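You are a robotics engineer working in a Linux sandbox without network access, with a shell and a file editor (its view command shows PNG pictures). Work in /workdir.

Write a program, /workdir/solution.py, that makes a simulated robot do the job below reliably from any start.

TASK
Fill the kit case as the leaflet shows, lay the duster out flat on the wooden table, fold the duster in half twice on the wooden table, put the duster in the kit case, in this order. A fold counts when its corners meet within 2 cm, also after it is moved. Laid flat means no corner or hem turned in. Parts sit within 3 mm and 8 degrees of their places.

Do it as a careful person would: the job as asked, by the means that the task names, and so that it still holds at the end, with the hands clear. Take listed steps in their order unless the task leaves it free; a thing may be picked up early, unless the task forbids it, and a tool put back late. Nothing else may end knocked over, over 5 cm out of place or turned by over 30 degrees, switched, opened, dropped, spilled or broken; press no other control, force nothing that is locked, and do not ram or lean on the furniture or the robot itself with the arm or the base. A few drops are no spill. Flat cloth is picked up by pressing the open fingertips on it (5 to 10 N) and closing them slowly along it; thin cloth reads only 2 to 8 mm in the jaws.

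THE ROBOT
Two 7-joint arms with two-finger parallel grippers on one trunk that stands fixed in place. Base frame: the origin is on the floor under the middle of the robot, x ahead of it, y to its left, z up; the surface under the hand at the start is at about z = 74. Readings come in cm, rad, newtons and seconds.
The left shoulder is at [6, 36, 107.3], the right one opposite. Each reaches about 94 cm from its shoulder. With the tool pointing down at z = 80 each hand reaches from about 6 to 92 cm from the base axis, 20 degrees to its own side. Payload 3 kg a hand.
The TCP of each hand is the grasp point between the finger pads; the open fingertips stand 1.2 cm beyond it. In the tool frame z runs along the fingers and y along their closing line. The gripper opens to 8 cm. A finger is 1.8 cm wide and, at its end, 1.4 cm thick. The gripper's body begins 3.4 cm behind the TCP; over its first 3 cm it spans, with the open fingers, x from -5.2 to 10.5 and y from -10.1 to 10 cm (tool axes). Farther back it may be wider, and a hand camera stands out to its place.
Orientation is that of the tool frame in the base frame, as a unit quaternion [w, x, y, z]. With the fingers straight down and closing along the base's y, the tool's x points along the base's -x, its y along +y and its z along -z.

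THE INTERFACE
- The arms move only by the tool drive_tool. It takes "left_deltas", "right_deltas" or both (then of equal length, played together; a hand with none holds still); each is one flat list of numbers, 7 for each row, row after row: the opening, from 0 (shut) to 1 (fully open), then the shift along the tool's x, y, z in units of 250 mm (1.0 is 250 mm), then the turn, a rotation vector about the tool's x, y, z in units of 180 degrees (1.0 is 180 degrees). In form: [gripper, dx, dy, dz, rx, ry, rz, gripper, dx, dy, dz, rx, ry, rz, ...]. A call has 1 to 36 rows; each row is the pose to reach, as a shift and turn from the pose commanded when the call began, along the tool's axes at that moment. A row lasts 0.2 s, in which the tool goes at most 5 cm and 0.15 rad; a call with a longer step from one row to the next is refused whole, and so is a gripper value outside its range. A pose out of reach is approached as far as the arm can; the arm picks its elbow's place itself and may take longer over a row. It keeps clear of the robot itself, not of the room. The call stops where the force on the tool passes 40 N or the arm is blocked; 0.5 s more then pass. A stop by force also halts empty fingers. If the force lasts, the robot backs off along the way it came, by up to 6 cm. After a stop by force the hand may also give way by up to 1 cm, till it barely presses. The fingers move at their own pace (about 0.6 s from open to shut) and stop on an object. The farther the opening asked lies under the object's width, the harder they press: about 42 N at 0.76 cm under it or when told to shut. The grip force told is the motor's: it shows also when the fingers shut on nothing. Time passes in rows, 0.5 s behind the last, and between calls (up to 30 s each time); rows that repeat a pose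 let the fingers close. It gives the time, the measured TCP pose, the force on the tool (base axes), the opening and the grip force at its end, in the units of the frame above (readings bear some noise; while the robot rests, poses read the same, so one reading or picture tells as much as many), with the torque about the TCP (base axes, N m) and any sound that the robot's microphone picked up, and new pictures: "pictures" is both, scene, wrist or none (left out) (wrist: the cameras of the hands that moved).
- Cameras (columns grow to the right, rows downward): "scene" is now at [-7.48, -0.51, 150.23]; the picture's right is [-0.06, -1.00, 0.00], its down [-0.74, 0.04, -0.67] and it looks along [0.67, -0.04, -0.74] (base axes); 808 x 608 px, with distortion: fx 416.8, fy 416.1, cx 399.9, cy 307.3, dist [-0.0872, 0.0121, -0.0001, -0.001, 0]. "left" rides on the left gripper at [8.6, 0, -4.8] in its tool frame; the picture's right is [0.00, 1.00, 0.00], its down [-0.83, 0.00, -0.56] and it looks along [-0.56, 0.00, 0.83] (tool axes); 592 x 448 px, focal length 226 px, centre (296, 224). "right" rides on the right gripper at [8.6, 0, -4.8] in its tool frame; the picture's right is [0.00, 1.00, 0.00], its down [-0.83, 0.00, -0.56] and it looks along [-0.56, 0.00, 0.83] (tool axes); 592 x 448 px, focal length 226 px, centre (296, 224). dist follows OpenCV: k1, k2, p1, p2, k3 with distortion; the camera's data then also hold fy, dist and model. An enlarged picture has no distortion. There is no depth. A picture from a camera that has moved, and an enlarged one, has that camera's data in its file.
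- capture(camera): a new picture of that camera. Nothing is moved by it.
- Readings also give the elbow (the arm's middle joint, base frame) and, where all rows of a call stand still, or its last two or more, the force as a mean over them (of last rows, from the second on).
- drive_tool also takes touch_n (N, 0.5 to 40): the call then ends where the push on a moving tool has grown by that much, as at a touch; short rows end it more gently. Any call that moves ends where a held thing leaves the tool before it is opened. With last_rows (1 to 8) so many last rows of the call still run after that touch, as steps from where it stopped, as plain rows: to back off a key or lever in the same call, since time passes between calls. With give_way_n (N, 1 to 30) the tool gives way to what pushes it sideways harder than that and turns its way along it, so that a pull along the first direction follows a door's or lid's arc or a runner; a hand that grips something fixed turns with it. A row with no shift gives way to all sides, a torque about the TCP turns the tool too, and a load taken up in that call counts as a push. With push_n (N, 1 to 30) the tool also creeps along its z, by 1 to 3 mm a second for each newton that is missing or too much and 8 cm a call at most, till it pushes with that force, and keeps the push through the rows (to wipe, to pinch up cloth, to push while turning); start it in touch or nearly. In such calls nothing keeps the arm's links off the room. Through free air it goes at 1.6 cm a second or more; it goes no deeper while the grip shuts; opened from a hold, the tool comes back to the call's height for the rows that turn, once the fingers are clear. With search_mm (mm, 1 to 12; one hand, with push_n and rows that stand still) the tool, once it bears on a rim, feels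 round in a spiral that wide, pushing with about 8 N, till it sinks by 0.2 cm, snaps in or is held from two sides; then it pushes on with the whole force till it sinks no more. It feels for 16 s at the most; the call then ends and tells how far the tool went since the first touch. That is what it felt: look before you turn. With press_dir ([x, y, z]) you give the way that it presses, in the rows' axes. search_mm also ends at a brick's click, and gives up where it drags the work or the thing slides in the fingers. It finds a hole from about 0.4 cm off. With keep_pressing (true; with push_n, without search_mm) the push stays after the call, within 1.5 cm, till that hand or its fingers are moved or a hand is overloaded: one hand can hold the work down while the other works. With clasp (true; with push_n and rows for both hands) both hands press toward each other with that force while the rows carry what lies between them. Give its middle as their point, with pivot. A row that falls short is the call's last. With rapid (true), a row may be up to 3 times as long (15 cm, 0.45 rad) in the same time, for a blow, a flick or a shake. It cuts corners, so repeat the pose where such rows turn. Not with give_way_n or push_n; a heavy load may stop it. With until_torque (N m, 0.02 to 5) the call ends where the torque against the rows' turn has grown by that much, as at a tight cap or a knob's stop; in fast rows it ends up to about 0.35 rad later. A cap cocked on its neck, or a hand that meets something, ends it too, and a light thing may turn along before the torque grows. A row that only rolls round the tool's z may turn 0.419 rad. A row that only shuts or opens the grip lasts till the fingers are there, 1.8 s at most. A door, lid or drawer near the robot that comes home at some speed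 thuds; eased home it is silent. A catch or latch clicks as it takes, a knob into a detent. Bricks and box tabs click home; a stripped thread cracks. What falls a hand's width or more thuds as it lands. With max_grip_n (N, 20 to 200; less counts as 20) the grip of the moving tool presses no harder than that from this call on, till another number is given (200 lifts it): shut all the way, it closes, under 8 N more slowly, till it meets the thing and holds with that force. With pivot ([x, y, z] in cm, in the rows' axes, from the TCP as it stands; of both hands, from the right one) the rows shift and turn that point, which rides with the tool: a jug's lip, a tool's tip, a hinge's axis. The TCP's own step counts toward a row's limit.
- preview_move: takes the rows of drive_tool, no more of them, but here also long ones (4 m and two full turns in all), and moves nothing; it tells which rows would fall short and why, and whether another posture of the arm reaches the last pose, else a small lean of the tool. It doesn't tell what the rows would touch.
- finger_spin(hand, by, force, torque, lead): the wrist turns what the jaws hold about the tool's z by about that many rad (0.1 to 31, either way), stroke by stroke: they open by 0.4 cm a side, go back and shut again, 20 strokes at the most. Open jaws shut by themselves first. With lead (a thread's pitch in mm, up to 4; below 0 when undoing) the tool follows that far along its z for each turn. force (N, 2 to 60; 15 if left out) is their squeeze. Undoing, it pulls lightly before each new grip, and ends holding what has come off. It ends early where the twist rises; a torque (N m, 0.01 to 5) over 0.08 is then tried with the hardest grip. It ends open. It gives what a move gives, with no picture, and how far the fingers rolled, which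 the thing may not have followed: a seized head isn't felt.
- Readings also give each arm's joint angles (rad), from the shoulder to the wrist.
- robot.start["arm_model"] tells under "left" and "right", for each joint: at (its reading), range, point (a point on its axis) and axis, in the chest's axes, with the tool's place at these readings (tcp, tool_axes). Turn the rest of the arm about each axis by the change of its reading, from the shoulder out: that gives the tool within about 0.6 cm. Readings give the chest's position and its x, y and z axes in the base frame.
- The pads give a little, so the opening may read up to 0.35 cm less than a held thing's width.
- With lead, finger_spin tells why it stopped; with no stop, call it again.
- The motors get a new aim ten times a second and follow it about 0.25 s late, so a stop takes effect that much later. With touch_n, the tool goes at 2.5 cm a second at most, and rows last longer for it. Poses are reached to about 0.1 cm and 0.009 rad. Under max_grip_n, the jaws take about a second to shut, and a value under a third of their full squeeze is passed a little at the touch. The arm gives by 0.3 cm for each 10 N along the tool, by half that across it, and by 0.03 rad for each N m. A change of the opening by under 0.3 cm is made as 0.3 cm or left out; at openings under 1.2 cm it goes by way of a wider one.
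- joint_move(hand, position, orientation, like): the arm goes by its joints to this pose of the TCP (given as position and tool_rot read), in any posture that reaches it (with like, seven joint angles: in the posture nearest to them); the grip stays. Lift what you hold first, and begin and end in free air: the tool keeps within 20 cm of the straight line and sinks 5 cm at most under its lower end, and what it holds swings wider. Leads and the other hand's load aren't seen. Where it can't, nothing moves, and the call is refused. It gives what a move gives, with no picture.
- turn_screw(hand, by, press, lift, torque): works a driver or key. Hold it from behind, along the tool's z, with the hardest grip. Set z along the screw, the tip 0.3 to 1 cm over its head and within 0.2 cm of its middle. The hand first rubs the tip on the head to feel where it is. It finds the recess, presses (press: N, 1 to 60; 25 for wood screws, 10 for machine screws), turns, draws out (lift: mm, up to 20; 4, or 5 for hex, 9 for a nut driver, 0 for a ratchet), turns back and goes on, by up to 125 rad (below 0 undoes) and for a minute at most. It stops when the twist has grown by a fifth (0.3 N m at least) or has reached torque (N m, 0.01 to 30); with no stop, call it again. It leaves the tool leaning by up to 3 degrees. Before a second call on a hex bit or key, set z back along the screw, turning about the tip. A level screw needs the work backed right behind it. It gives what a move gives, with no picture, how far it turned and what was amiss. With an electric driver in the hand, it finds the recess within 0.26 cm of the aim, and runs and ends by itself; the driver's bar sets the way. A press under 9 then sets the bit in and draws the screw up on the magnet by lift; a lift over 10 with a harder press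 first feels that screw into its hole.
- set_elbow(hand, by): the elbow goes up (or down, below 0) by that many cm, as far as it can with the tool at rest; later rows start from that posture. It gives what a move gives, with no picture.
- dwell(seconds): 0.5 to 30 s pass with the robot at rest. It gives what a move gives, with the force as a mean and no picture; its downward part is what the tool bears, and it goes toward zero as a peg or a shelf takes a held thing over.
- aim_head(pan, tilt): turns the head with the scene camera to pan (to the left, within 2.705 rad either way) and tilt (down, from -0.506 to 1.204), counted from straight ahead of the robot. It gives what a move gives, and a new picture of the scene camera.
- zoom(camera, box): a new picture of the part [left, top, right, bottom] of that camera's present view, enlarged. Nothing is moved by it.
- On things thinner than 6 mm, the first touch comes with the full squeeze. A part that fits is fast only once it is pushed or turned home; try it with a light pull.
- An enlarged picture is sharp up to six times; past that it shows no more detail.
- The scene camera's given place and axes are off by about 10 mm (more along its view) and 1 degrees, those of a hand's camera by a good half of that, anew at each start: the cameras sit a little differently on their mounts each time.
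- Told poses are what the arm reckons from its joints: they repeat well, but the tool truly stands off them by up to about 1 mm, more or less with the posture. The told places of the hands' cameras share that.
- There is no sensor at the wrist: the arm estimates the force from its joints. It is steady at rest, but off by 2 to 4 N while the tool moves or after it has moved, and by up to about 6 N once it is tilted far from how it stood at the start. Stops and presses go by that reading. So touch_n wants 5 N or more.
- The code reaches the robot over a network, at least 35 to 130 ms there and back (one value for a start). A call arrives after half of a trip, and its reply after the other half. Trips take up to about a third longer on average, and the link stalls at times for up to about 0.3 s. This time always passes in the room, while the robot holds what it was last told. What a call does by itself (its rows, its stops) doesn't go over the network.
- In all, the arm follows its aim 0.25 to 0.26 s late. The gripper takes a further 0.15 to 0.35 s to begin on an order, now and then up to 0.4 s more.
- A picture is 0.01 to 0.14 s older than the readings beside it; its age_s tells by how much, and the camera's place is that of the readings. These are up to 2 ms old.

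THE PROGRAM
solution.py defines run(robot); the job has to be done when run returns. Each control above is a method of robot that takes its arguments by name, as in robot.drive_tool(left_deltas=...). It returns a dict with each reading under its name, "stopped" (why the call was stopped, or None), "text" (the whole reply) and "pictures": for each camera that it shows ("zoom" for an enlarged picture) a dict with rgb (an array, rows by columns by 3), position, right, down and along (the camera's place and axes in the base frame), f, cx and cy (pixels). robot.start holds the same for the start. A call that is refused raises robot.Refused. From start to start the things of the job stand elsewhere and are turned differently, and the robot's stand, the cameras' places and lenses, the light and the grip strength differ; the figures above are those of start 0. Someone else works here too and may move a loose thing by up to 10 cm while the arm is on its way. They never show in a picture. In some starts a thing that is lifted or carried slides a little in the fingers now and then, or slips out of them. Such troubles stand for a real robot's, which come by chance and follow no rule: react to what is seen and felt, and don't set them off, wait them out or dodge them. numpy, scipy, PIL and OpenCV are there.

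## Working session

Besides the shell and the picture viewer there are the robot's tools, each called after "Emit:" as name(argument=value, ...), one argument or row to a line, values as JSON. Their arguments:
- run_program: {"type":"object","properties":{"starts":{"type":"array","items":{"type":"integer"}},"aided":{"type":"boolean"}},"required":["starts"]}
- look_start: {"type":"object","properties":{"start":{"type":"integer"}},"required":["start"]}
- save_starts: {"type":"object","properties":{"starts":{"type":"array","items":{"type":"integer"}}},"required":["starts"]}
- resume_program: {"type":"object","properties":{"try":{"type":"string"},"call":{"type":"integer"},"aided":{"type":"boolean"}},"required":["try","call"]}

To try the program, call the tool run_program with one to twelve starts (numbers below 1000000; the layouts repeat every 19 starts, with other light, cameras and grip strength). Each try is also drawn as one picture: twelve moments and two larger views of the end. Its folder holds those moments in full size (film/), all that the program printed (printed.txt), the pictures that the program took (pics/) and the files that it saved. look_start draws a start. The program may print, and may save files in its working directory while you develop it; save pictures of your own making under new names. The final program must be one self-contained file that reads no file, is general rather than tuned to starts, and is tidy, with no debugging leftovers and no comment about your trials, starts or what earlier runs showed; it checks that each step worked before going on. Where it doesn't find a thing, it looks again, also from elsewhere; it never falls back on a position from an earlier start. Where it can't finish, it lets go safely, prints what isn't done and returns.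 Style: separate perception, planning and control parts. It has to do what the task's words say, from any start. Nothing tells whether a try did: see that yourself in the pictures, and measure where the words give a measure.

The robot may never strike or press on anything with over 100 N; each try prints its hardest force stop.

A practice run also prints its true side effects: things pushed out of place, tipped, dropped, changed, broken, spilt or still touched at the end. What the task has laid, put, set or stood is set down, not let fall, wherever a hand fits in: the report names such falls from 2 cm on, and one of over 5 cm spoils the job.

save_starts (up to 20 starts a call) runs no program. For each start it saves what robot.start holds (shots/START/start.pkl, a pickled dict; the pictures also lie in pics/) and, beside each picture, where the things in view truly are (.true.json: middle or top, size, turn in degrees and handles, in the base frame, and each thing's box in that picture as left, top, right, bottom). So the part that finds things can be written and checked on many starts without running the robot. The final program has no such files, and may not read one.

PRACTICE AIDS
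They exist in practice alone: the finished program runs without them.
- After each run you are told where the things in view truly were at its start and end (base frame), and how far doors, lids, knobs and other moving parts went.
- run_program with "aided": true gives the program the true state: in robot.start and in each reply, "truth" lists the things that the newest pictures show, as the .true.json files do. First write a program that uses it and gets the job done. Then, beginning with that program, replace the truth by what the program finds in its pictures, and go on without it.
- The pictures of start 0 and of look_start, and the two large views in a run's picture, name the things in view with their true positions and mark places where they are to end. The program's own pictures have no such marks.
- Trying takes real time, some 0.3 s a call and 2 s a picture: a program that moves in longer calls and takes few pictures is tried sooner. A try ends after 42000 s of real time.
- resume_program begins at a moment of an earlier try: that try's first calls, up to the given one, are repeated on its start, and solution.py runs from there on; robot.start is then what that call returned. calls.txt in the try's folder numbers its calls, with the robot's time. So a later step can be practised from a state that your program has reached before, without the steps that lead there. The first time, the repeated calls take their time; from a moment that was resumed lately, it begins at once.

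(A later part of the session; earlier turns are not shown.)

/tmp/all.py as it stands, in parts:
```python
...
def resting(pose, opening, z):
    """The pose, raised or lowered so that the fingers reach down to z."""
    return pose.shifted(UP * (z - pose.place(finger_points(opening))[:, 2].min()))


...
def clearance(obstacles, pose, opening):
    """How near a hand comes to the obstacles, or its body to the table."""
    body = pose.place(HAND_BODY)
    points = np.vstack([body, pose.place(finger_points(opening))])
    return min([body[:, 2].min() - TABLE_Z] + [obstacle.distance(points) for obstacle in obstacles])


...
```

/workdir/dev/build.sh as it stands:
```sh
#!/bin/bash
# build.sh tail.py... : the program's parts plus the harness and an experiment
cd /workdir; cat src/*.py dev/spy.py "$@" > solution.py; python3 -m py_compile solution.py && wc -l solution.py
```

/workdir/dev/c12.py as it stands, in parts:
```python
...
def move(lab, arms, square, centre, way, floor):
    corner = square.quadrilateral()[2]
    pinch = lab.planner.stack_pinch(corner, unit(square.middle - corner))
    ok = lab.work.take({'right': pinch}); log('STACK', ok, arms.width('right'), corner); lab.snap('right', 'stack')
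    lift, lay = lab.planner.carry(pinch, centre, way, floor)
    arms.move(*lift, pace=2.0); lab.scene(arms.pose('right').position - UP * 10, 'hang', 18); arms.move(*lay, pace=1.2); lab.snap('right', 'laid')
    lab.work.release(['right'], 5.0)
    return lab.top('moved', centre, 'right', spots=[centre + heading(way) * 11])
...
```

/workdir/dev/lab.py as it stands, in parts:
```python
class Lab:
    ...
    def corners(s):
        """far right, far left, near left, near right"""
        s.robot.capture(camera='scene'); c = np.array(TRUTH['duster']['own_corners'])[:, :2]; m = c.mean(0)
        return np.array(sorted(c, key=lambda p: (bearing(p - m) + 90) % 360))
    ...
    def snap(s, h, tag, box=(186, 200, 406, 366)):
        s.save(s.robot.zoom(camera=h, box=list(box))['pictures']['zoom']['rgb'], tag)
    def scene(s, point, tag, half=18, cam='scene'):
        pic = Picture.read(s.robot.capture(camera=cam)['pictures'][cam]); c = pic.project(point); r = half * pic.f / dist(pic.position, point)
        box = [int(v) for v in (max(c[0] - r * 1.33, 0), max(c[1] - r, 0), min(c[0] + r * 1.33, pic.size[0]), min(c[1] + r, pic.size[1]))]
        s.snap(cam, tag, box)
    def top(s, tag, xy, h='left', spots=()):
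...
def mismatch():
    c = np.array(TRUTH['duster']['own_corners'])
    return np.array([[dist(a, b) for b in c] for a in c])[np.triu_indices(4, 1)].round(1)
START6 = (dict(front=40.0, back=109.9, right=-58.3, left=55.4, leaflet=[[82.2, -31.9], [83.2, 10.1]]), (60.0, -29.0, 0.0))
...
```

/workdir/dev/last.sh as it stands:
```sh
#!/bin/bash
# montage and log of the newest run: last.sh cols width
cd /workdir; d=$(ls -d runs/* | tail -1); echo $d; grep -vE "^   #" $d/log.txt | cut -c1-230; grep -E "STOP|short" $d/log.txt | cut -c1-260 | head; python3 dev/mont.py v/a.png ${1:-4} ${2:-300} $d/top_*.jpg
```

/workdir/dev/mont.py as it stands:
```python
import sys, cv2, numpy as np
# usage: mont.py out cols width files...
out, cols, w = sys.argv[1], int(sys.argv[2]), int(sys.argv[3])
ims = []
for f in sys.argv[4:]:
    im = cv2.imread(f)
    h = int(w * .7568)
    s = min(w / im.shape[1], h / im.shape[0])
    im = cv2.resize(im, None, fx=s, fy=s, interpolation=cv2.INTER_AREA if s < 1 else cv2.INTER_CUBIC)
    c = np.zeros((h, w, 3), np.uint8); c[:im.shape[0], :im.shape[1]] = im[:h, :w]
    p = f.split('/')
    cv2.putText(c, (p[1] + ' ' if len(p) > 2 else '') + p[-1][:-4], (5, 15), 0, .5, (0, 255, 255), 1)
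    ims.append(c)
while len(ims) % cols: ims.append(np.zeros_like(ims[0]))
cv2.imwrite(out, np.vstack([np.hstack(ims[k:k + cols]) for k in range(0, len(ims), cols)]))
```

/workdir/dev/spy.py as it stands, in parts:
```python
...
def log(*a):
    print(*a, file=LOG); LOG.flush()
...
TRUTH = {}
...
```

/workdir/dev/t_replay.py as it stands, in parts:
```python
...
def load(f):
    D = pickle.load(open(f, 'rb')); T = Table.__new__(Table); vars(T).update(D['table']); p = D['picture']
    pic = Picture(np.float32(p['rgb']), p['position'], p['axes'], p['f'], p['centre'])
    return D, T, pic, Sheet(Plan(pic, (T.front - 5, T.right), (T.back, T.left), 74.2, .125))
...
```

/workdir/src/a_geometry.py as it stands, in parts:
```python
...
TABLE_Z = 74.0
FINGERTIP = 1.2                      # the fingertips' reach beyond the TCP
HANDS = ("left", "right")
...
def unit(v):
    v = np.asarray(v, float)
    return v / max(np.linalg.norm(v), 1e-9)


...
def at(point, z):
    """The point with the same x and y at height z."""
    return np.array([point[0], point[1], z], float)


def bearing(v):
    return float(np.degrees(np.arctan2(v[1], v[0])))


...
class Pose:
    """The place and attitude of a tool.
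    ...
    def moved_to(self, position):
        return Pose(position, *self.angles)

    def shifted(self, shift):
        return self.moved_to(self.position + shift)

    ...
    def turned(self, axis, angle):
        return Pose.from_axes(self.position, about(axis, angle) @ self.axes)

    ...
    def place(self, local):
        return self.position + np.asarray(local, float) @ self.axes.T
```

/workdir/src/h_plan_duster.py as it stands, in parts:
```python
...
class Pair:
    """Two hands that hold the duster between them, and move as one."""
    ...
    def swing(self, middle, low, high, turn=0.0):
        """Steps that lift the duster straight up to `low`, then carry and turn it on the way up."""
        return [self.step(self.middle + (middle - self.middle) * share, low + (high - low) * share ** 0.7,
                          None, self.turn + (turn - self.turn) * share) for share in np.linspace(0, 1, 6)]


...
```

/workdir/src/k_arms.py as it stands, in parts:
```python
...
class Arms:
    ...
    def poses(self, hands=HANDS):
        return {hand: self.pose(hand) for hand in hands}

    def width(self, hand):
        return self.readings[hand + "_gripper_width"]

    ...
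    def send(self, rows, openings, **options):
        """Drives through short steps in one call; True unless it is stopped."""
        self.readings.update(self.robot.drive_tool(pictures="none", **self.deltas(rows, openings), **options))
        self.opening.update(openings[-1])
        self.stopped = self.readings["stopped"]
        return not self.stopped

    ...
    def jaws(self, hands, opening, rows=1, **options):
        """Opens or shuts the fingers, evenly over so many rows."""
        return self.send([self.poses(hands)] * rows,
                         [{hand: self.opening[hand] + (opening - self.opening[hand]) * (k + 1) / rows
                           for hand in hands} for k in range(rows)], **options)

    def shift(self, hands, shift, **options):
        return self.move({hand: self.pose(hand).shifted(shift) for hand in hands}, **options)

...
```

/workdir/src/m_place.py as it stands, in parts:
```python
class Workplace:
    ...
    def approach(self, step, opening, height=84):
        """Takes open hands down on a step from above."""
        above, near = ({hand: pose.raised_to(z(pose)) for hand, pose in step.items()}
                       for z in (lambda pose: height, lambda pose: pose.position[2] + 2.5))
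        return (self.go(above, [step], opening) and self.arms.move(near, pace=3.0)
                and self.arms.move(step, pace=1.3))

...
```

View /workdir/v/a.png

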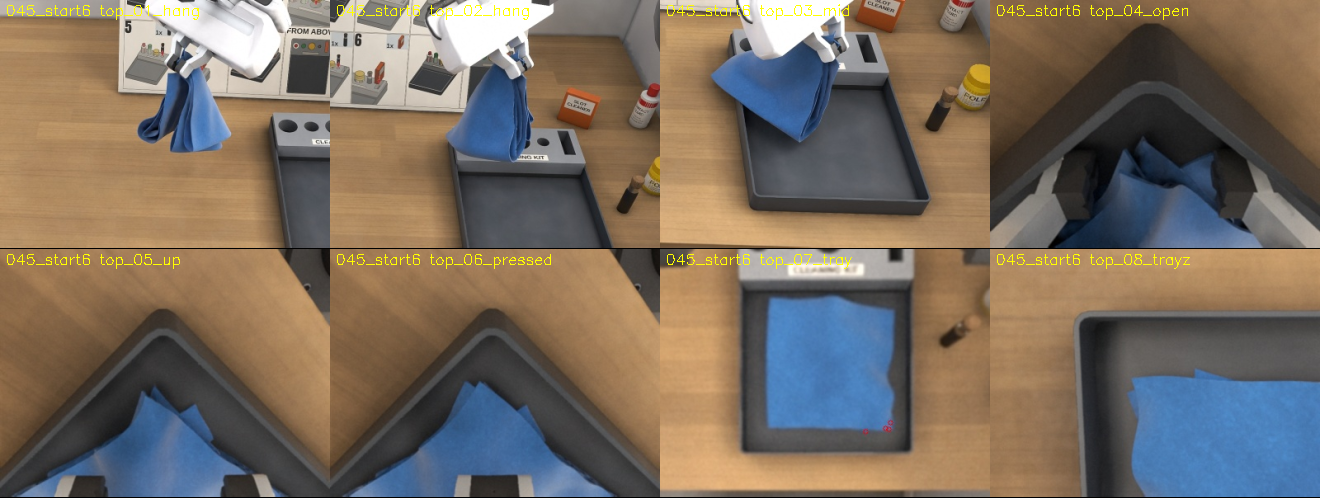

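```bash
cd /workdir
for r in 022 026 029 034 035 038; do for d in runs/${r}_*; do echo "## $d"; grep -vE "^   #" $d/log.txt | cut -c1-200; done; done; grep -c . runs/029_start6/calls.txt; tail -12 runs/029_start6/calls.txt
```

```text
## runs/022_start6
TAKE True [0.26, 0.26]
TOP fold [[45.8, 20.4, 74.1], [45.2, 20.6, 74.1], [45.4, -12.9, 74.2], [46.0, -13.1, 74.1]] [ 0.6 33.3 33.5 33.5 33.7  0.6] 75.2
SIDES [16.74 33.27 16.27 33.29] [[ 62.04 -13.19]
 [ 61.53  20.08]
 [ 45.25  20.01]
 [ 45.3  -13.28]] call 21
## runs/026_start6
GRIP [0.38, 0.64]
MOVE True
HANG [[38.6, 9.1, 73.8], [38.1, 10.8, 75.7], [36.1, 11.3, 75.5], [37.5, 9.4, 73.6]]
MOVE True
DOWN [[45.7, 9.2, 74.1], [47.5, 10.8, 74.2], [46.7, 10.9, 74.5], [45.1, 9.1, 74.2]]
TOP fold2 [[46.0, 9.2, 74.1], [47.9, 10.8, 74.2], [47.2, 10.9, 74.6], [45.5, 9.1, 74.2]] [2.5 2.1 0.5 0.7 2.9 2.5] 77.4
SIDES [17.15 16.86 18.71 16.76] call 23
## runs/029_start6
GRIP [0.38, 0.51]
MOVE True
HANG [[38.2, 10.2, 75.3], [38.5, 10.3, 75.9], [36.7, 10.8, 75.6], [37.7, 10.2, 75.2]]
MOVE True
DOWN [[47.4, 10.7, 74.1], [48.5, 11.0, 74.1], [47.2, 11.2, 74.4], [47.1, 10.8, 74.3]]
TOP fold2 [[47.2, 10.7, 74.2], [48.4, 11.0, 74.1], [47.2, 11.1, 74.5], [46.9, 10.7, 74.3]] [1.2 0.4 0.3 1.2 1.5 0.5] 75.7
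SIDES [17.17 16.48 17.31 16.93] call 25
## runs/034_start6
GRIP [0.38, 0.42] [5.39 6.99]
MOVE True
HANG [[38.9, 8.9, 73.7], [38.2, 10.7, 75.6], [36.4, 11.3, 75.4], [37.4, 9.2, 73.5]] [0.38, 0.42]
MOVE True
DOWN [[45.4, 9.2, 74.1], [47.3, 10.8, 74.3], [46.5, 11.2, 74.5], [44.9, 9.3, 74.2]]
TOP fold2 [[45.6, 9.3, 74.1], [47.5, 10.9, 74.3], [46.8, 11.1, 74.5], [45.1, 9.5, 74.2]] [2.5 2.2 0.5 0.7 2.8 2.3] 77.3
SIDES [17.19 16.82 18.62 16.95] call 24
## runs/035_start6
GRIP [0.42, 8.0] [8.3 8.6]
GRIP [0.42, 0.42] [7.5 7.7]
MOVE True
HANG [[38.1, 10.6, 75.2], [38.2, 11.2, 75.7], [33.9, 11.7, 76.4], [34.8, 10.3, 75.0]] [0.38, 0.38]
MOVE True
DOWN [[47.7, 11.5, 74.3], [48.6, 12.5, 74.1], [47.6, 12.5, 74.6], [46.7, 11.2, 74.2]]
TOP fold2 [[47.6, 11.5, 74.3], [48.6, 12.5, 74.1], [50.2, 13.9, 74.1], [46.4, 11.0, 74.2]] [1.4 3.5 1.3 2.1 2.7 4.8] 76.4
SIDES [16.63 16.39 18.81 18.32] call 30
## runs/038_start6
HANG [[37.6, 21.0, 75.9], [36.9, 20.5, 75.8], [35.0, -12.6, 75.5], [37.0, -11.7, 73.9]] [ 0.9 33.7 32.7 33.2 32.2  2.2] 90.6 [0.35, 1.25]
DOWN [[46.3, 21.5, 74.1], [45.9, 20.9, 74.2], [45.0, -12.6, 74.2], [43.8, -11.9, 74.1]] [ 0.7 34.1 33.5 33.5 32.9  1.4] 76.4 [0.35, 1.25]
OPEN [[46.2, 21.3, 74.1], [45.8, 20.7, 74.2], [45.8, -12.8, 74.2], [44.4, -12.1, 74.1]] [ 0.7 34.1 33.4 33.5 32.8  1.6] 76.7 [7.97, 7.97]
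TOP fold1 [[46.2, 21.3, 74.1], [45.8, 20.6, 74.2], [45.8, -12.8, 74.1], [44.4, -12.1, 74.1]] [ 0.8 34.1 33.4 33.4 32.7  1.6] 76.6
LINE [60.86  3.42] [44.56  3.92] 358.2359484328481 [17.26 33.28 15.06 33.81]
HANG [[38.6, 10.4, 73.7], [38.4, 11.5, 75.8], [36.0, 8.6, 75.9], [36.6, 9.6, 76.2]] [1.1 3.2 2.2 3.8 2.6 1.2] 92.0 [0.38, 0.38]
DOWN [[45.5, 10.7, 74.1], [47.8, 12.0, 74.5], [46.8, 9.0, 74.5], [47.6, 9.9, 74.4]] [2.6 2.1 2.2 3.2 2.1 1.2] 78.3 [0.38, 0.38]
OPEN [[46.0, 11.0, 74.1], [48.4, 12.2, 74.6], [47.3, 9.2, 74.5], [48.1, 10.1, 74.5]] [2.7 2.2 2.3 3.2 2.1 1.2] 76.5 [8.0, 8.0]
TOP fold2 [[46.0, 11.0, 74.1], [48.4, 12.2, 74.6], [47.3, 9.2, 74.5], [48.1, 10.1, 74.5]] [2.7 2.2 2.3 3.2 2.1 1.2] 76.5
201
190 336.6 s zoom
191 340.8 s drive_tool
192 340.9 s zoom
193 342.5 s drive_tool
194 344.2 s drive_tool
195 345.2 s drive_tool
196 346.2 s drive_tool
197 346.5 s preview_move
198 350.4 s drive_tool
199 350.4 s capture
200 350.5 s zoom
201 350.6 s zoom
```

```bash
cd /workdir && python3 -c "
import pickle, numpy as np
s=pickle.load(open('shots/6/start.pkl','rb'))
print(s.keys())
m=s['arm_model']
for h in ('left','right'):
    print(h)
    for k,v in m[h].items():
        if k=='joints':
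            for j in v: print('  ',j)
        else: print(k,v)
" | cut -c1-220; python3 dev/mont.py v/a.png 2 600 runs/045_start6/film/*00*.* runs/045_start6/film/*11*.* 2>&1 | tail -1; ls runs/045_start6/film
```

```text
dict_keys(['stopped', 'text', 'time', 'left_position', 'left_tool_rot', 'left_ft_force', 'left_ft_torque', 'left_gripper_width', 'left_gripper_force', 'left_joint angles', 'left_elbow', 'right_position', 'right_tool_rot'
left
at [0.31172, 0.26267, 0.08866, 1.71775, -0.02496, 1.16204, 0.40806]
range [[-2.86234, 2.86234], [-1.72788, 1.72788], [-2.86234, 2.86234], [0.10472, 3.03687], [-2.86234, 2.86234], [-0.57596, 3.12414], [-3.64774, 2.07694]]
point [[6.0, 36.0, 0.0], [6.0, 36.0, 0.0], [13.81, 33.48, 30.52], [21.14, 30.35, 28.38], [56.58, 15.28, 20.7], [56.58, 15.28, 20.7], [64.67, 11.8, 10.0]]
axis [[0.0, 0.0, -1.0], [0.3067, 0.9518, 0.0], [-0.2471, 0.0796, -0.9657], [0.3869, 0.9218, -0.023], [-0.8426, 0.3636, 0.3973], [0.3962, 0.9182, -0.0001], [-0.0002, 0.0001, 1.0]]
slides [False, False, False, False, False, False, False]
tcp [64.67, 11.8, 0.0]
tool_axes [[-1.0, -0.0007, -0.0002], [-0.0007, 1.0, -0.0001], [0.0002, -0.0001, -1.0]]
right
at [-0.09669, -0.44139, 0.01693, 2.73668, 0.0096, 0.84648, -0.08709]
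range [[-2.86234, 2.86234], [-1.72788, 1.72788], [-2.86234, 2.86234], [0.10472, 3.03687], [-2.86234, 2.86234], [-0.57596, 3.12414], [-3.64774, 2.07694]]
point [[6.0, -36.0, 0.0], [6.0, -36.0, 0.0], [-7.43, -34.7, 28.57], [0.0, -35.28, 32.1], [34.1, -38.2, 12.82], [34.1, -38.2, 12.82], [42.86, -38.97, 2.12]]
axis [[0.0, 0.0, 1.0], [0.0966, 0.9953, 0.0], [-0.4251, 0.0413, 0.9042], [0.0814, 0.9967, -0.0072], [0.7459, -0.0657, -0.6628], [0.0878, 0.9961, 0.0], [-0.0003, 0.0, -1.0]]
slides [False, False, False, False, False, False, False]
tcp [42.86, -38.97, -7.88]
tool_axes [[-1.0, 0.0007, 0.0003], [0.0007, 1.0, 0.0], [-0.0003, 0.0, -1.0]]
00_359s.png
01_375s.png
02_375s.png
03_380s.png
04_380s.png
05_384s.png
06_384s.png
07_387s.png
08_391s.png
09_402s.png
10_403s.png
11_409s.png
```

```bash
cd /workdir
cat > dev/c20.py <<'EOF'
SETUP = START6
def edge_pose(site, yaw, pitch, z):
    p = Pose((0, 0, 0), yaw, pitch); e = p.place([-0.9 * np.sign(pitch), 0, FINGERTIP])
    return p.moved_to(at(site, TABLE_Z + z) - e)
def truth(lab, tag):
    lab.robot.capture(camera='scene'); log(tag, 'call', lab.robot.n, TRUTH['duster']['own_corners'], mismatch(), TRUTH['duster']['top_z'], [lab.arms.width(h) for h in HANDS])
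def close(arms, hands, o, push):
    P = arms.poses(hands); sh = (1, 1, 1, .85, .7, .55, .4, .2, 0, 0)
    rows = [{h: p.shifted(p.axes[:, 1] * .03 * (k % 2)) for h, p in P.items()} for k in range(len(sh))]
    if not arms.send(rows, [{h: o * s for h in hands} for s in sh], push_n=push, max_grip_n=200): arms.jaws(hands, 0.0)
def rolled(step, most):
    for roll in np.arange(most, -1, -2.0):
        s = {h: p.turned([0, 1, 0], roll) for h, p in step.items()}
        if min(clearance([], p, 0) for p in s.values()) > 0.8: break
    return s
def lay(lab, arms, X, y, roll):
    F = lab.place.table.front; pair = Pair(arms.poses()); L = 14.2
    step = lambda x, h, r: rolled(pair.step(np.array([x, y]), h), r)
    arms.move(*pair.swing(np.array([F, y]), 74 + L + 3, 74 + L + 3), pace=2.2); truth(lab, 'HANG')
    arms.move(step(F + .5, 74 + L + 1.5, roll), pace=2.2); truth(lab, 'ROLLED'); lab.snap('left', 'rolled', (100, 100, 492, 394)); lab.scene(np.array([F, y, 82]), 'hang', 16)
    end = X + 4.9
    log(arms.move(step(F + .5, 74 + L - 3.6, roll), step(F + 9, 74 + L - 3.8, roll), pace=1.6)); truth(lab, 'IN'); lab.snap('left', 'in', (100, 100, 492, 394))
    log(arms.move(*[step(x, z, roll) for x, z in np.linspace((F + 9, 74 + L - 3.8), (end, 76.3), 6)[1:-1]], {h: resting(p, 8.0, TABLE_Z + .5) for h, p in step(end, 76, 0).items()}, pace=1.6))
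    lab.snap('left', 'down'); truth(lab, 'DOWN')
    P = arms.poses(); n = 6
    arms.send([{h: p.shifted([4.5 * (k + 1) / n, 0, 0]) for h, p in P.items()} for k in range(n)], [{h: 8 * (k + 1) / n for h in HANDS} for k in range(n)])
    truth(lab, 'OPEN'); arms.shift(HANDS, np.array([1.5, 0, 5]), pace=1.0)
    return lab.top('fold2', (X, y), spots=[(X - 8, y + 8)])
def experiment(lab, arms):
    crease, hem, inside, stroke, o, pitch = np.array([61.3, 3.7]), np.array([45.1, 3.7]), 0.3, 1.3, 8.0, -20
    u = unit(crease - hem); way = bearing(u)
    E = lambda d, z: {'left': edge_pose(hem + u * d, way, pitch, z), 'right': edge_pose(crease - u * 0.7, way + 180, -15, max(z, 1.2))}
    assert lab.place.approach(E(-1.0, 0.5), o)
    arms.move(E(-1.0, 0.25), E(stroke, 0.25), pace=0.4); arms.move(E(stroke, 1.5), E(inside, 1.5), E(inside, 0.7), pace=0.8)
    close(arms, HANDS, o, 9); truth(lab, 'SHUT')
    lay(lab, arms, 55, 3, 70)
EOF
dev/build.sh dev/lab.py dev/c20.py
```

```text
1604 solution.py
```

Emit:
resume_program(
  try="022_start6",
  call=176,
  aided=true,
)

```text
start 6: the program ran to its end; ended at 350 s after 29 calls; force stops 0; side effects: none; picture: runs/046_start6/film.png
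truly, at the start (base frame, cm): contact fluid bottle middle [81.4, -53.9, 78.3], turned -150.0 degrees; swab tube middle [53.0, -52.8, 78.3], turned 63.0 degrees; polish tin middle [65.0, -51.5, 76.8], turned -90.0 degrees; dust brush middle [59.9, -44.9, 77.8], turned -106.0 degrees; cleaning cartridge middle [81.2, -42.0, 77.3], turned 61.0 degrees; duster middle [69.0, 32.7, 76.3], its own corners [[65.5, 28.8, 74.4], [56.9, 30.0, 74.6], [72.0, 30.8, 79.5], [80.8, 29.2, 74.1]], 22% lying open; wooden table top [75.0, -1.5, 74.0], turned 90.0 degrees; kit case top [55.7, -29.0, 74.4], turned 90.0 degrees; kit case middle [60.0, -29.0, 76.0], turned -90.0 degrees; leaflet middle [92.5, -11.2, 87.3], turned -92.0 degrees
truly, at the end (base frame, cm): contact fluid bottle middle [81.4, -53.9, 78.3], turned -150.0 degrees; swab tube middle [53.0, -52.8, 78.3], turned 63.0 degrees; polish tin middle [65.0, -51.5, 76.8], turned -90.0 degrees; dust brush middle [59.9, -44.9, 77.8], turned -106.0 degrees; cleaning cartridge middle [81.2, -42.0, 77.3], turned 61.0 degrees; duster middle [55.3, 2.0, 74.5], its own corners [[46.5, 8.8, 74.1], [48.3, 10.0, 74.1], [48.2, 10.7, 74.1], [46.5, 8.7, 74.3]], 27% lying open; wooden table top [75.0, -1.5, 74.0], turned 90.0 degrees; kit case top [55.7, -29.0, 74.4], turned 90.0 degrees; kit case middle [60.0, -29.0, 76.0], turned -90.0 degrees
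```

```bash
cd /workdir && dev/last.sh 3 400
```

```text
runs/046_start6
SHUT call 8 [[46.1, 17.2, 74.1], [45.7, 17.3, 74.2], [46.4, -9.8, 74.2], [46.9, -10.0, 74.1]] [ 0.4 27.  27.2 27.1 27.3  0.5] 77.3 [0.35, 0.64]
HANG call 10 [[41.0, 8.2, 74.6], [42.5, 10.5, 77.7], [38.3, 10.5, 76.5], [39.1, 8.7, 74.8]] [4.1 4.  2.  4.4 4.8 2.6] 92.6 [0.32, 0.42]
ROLLED call 12 [[38.9, 7.9, 74.5], [39.2, 8.4, 75.0], [36.0, 10.5, 77.5], [37.3, 8.5, 75.5]] [0.8 4.9 2.  4.6 2.  3.1] 90.7 [0.32, 0.38]
True
IN call 17 [[40.1, 9.4, 74.1], [42.0, 10.3, 74.2], [42.3, 11.1, 74.1], [40.2, 9.3, 74.3]] [2.1 2.8 0.2 0.9 2.1 2.8] 85.3 [0.32, 0.38]
True
DOWN call 21 [[46.1, 9.0, 74.1], [47.8, 10.1, 74.2], [48.0, 10.9, 74.1], [46.2, 8.8, 74.3]] [2.  2.7 0.3 0.8 2.1 2.8] 78.0 [0.32, 0.45]
OPEN call 23 [[46.5, 8.8, 74.1], [48.3, 10.0, 74.1], [48.2, 10.7, 74.1], [46.5, 8.7, 74.3]] [2.2 2.5 0.2 0.7 2.2 2.6] 76.9 [8.0, 8.0]
TOP fold2 [[46.5, 8.8, 74.1], [48.3, 10.0, 74.1], [48.2, 10.7, 74.1], [46.5, 8.7, 74.3]] [2.2 2.5 0.2 0.7 2.2 2.6] 76.9
```

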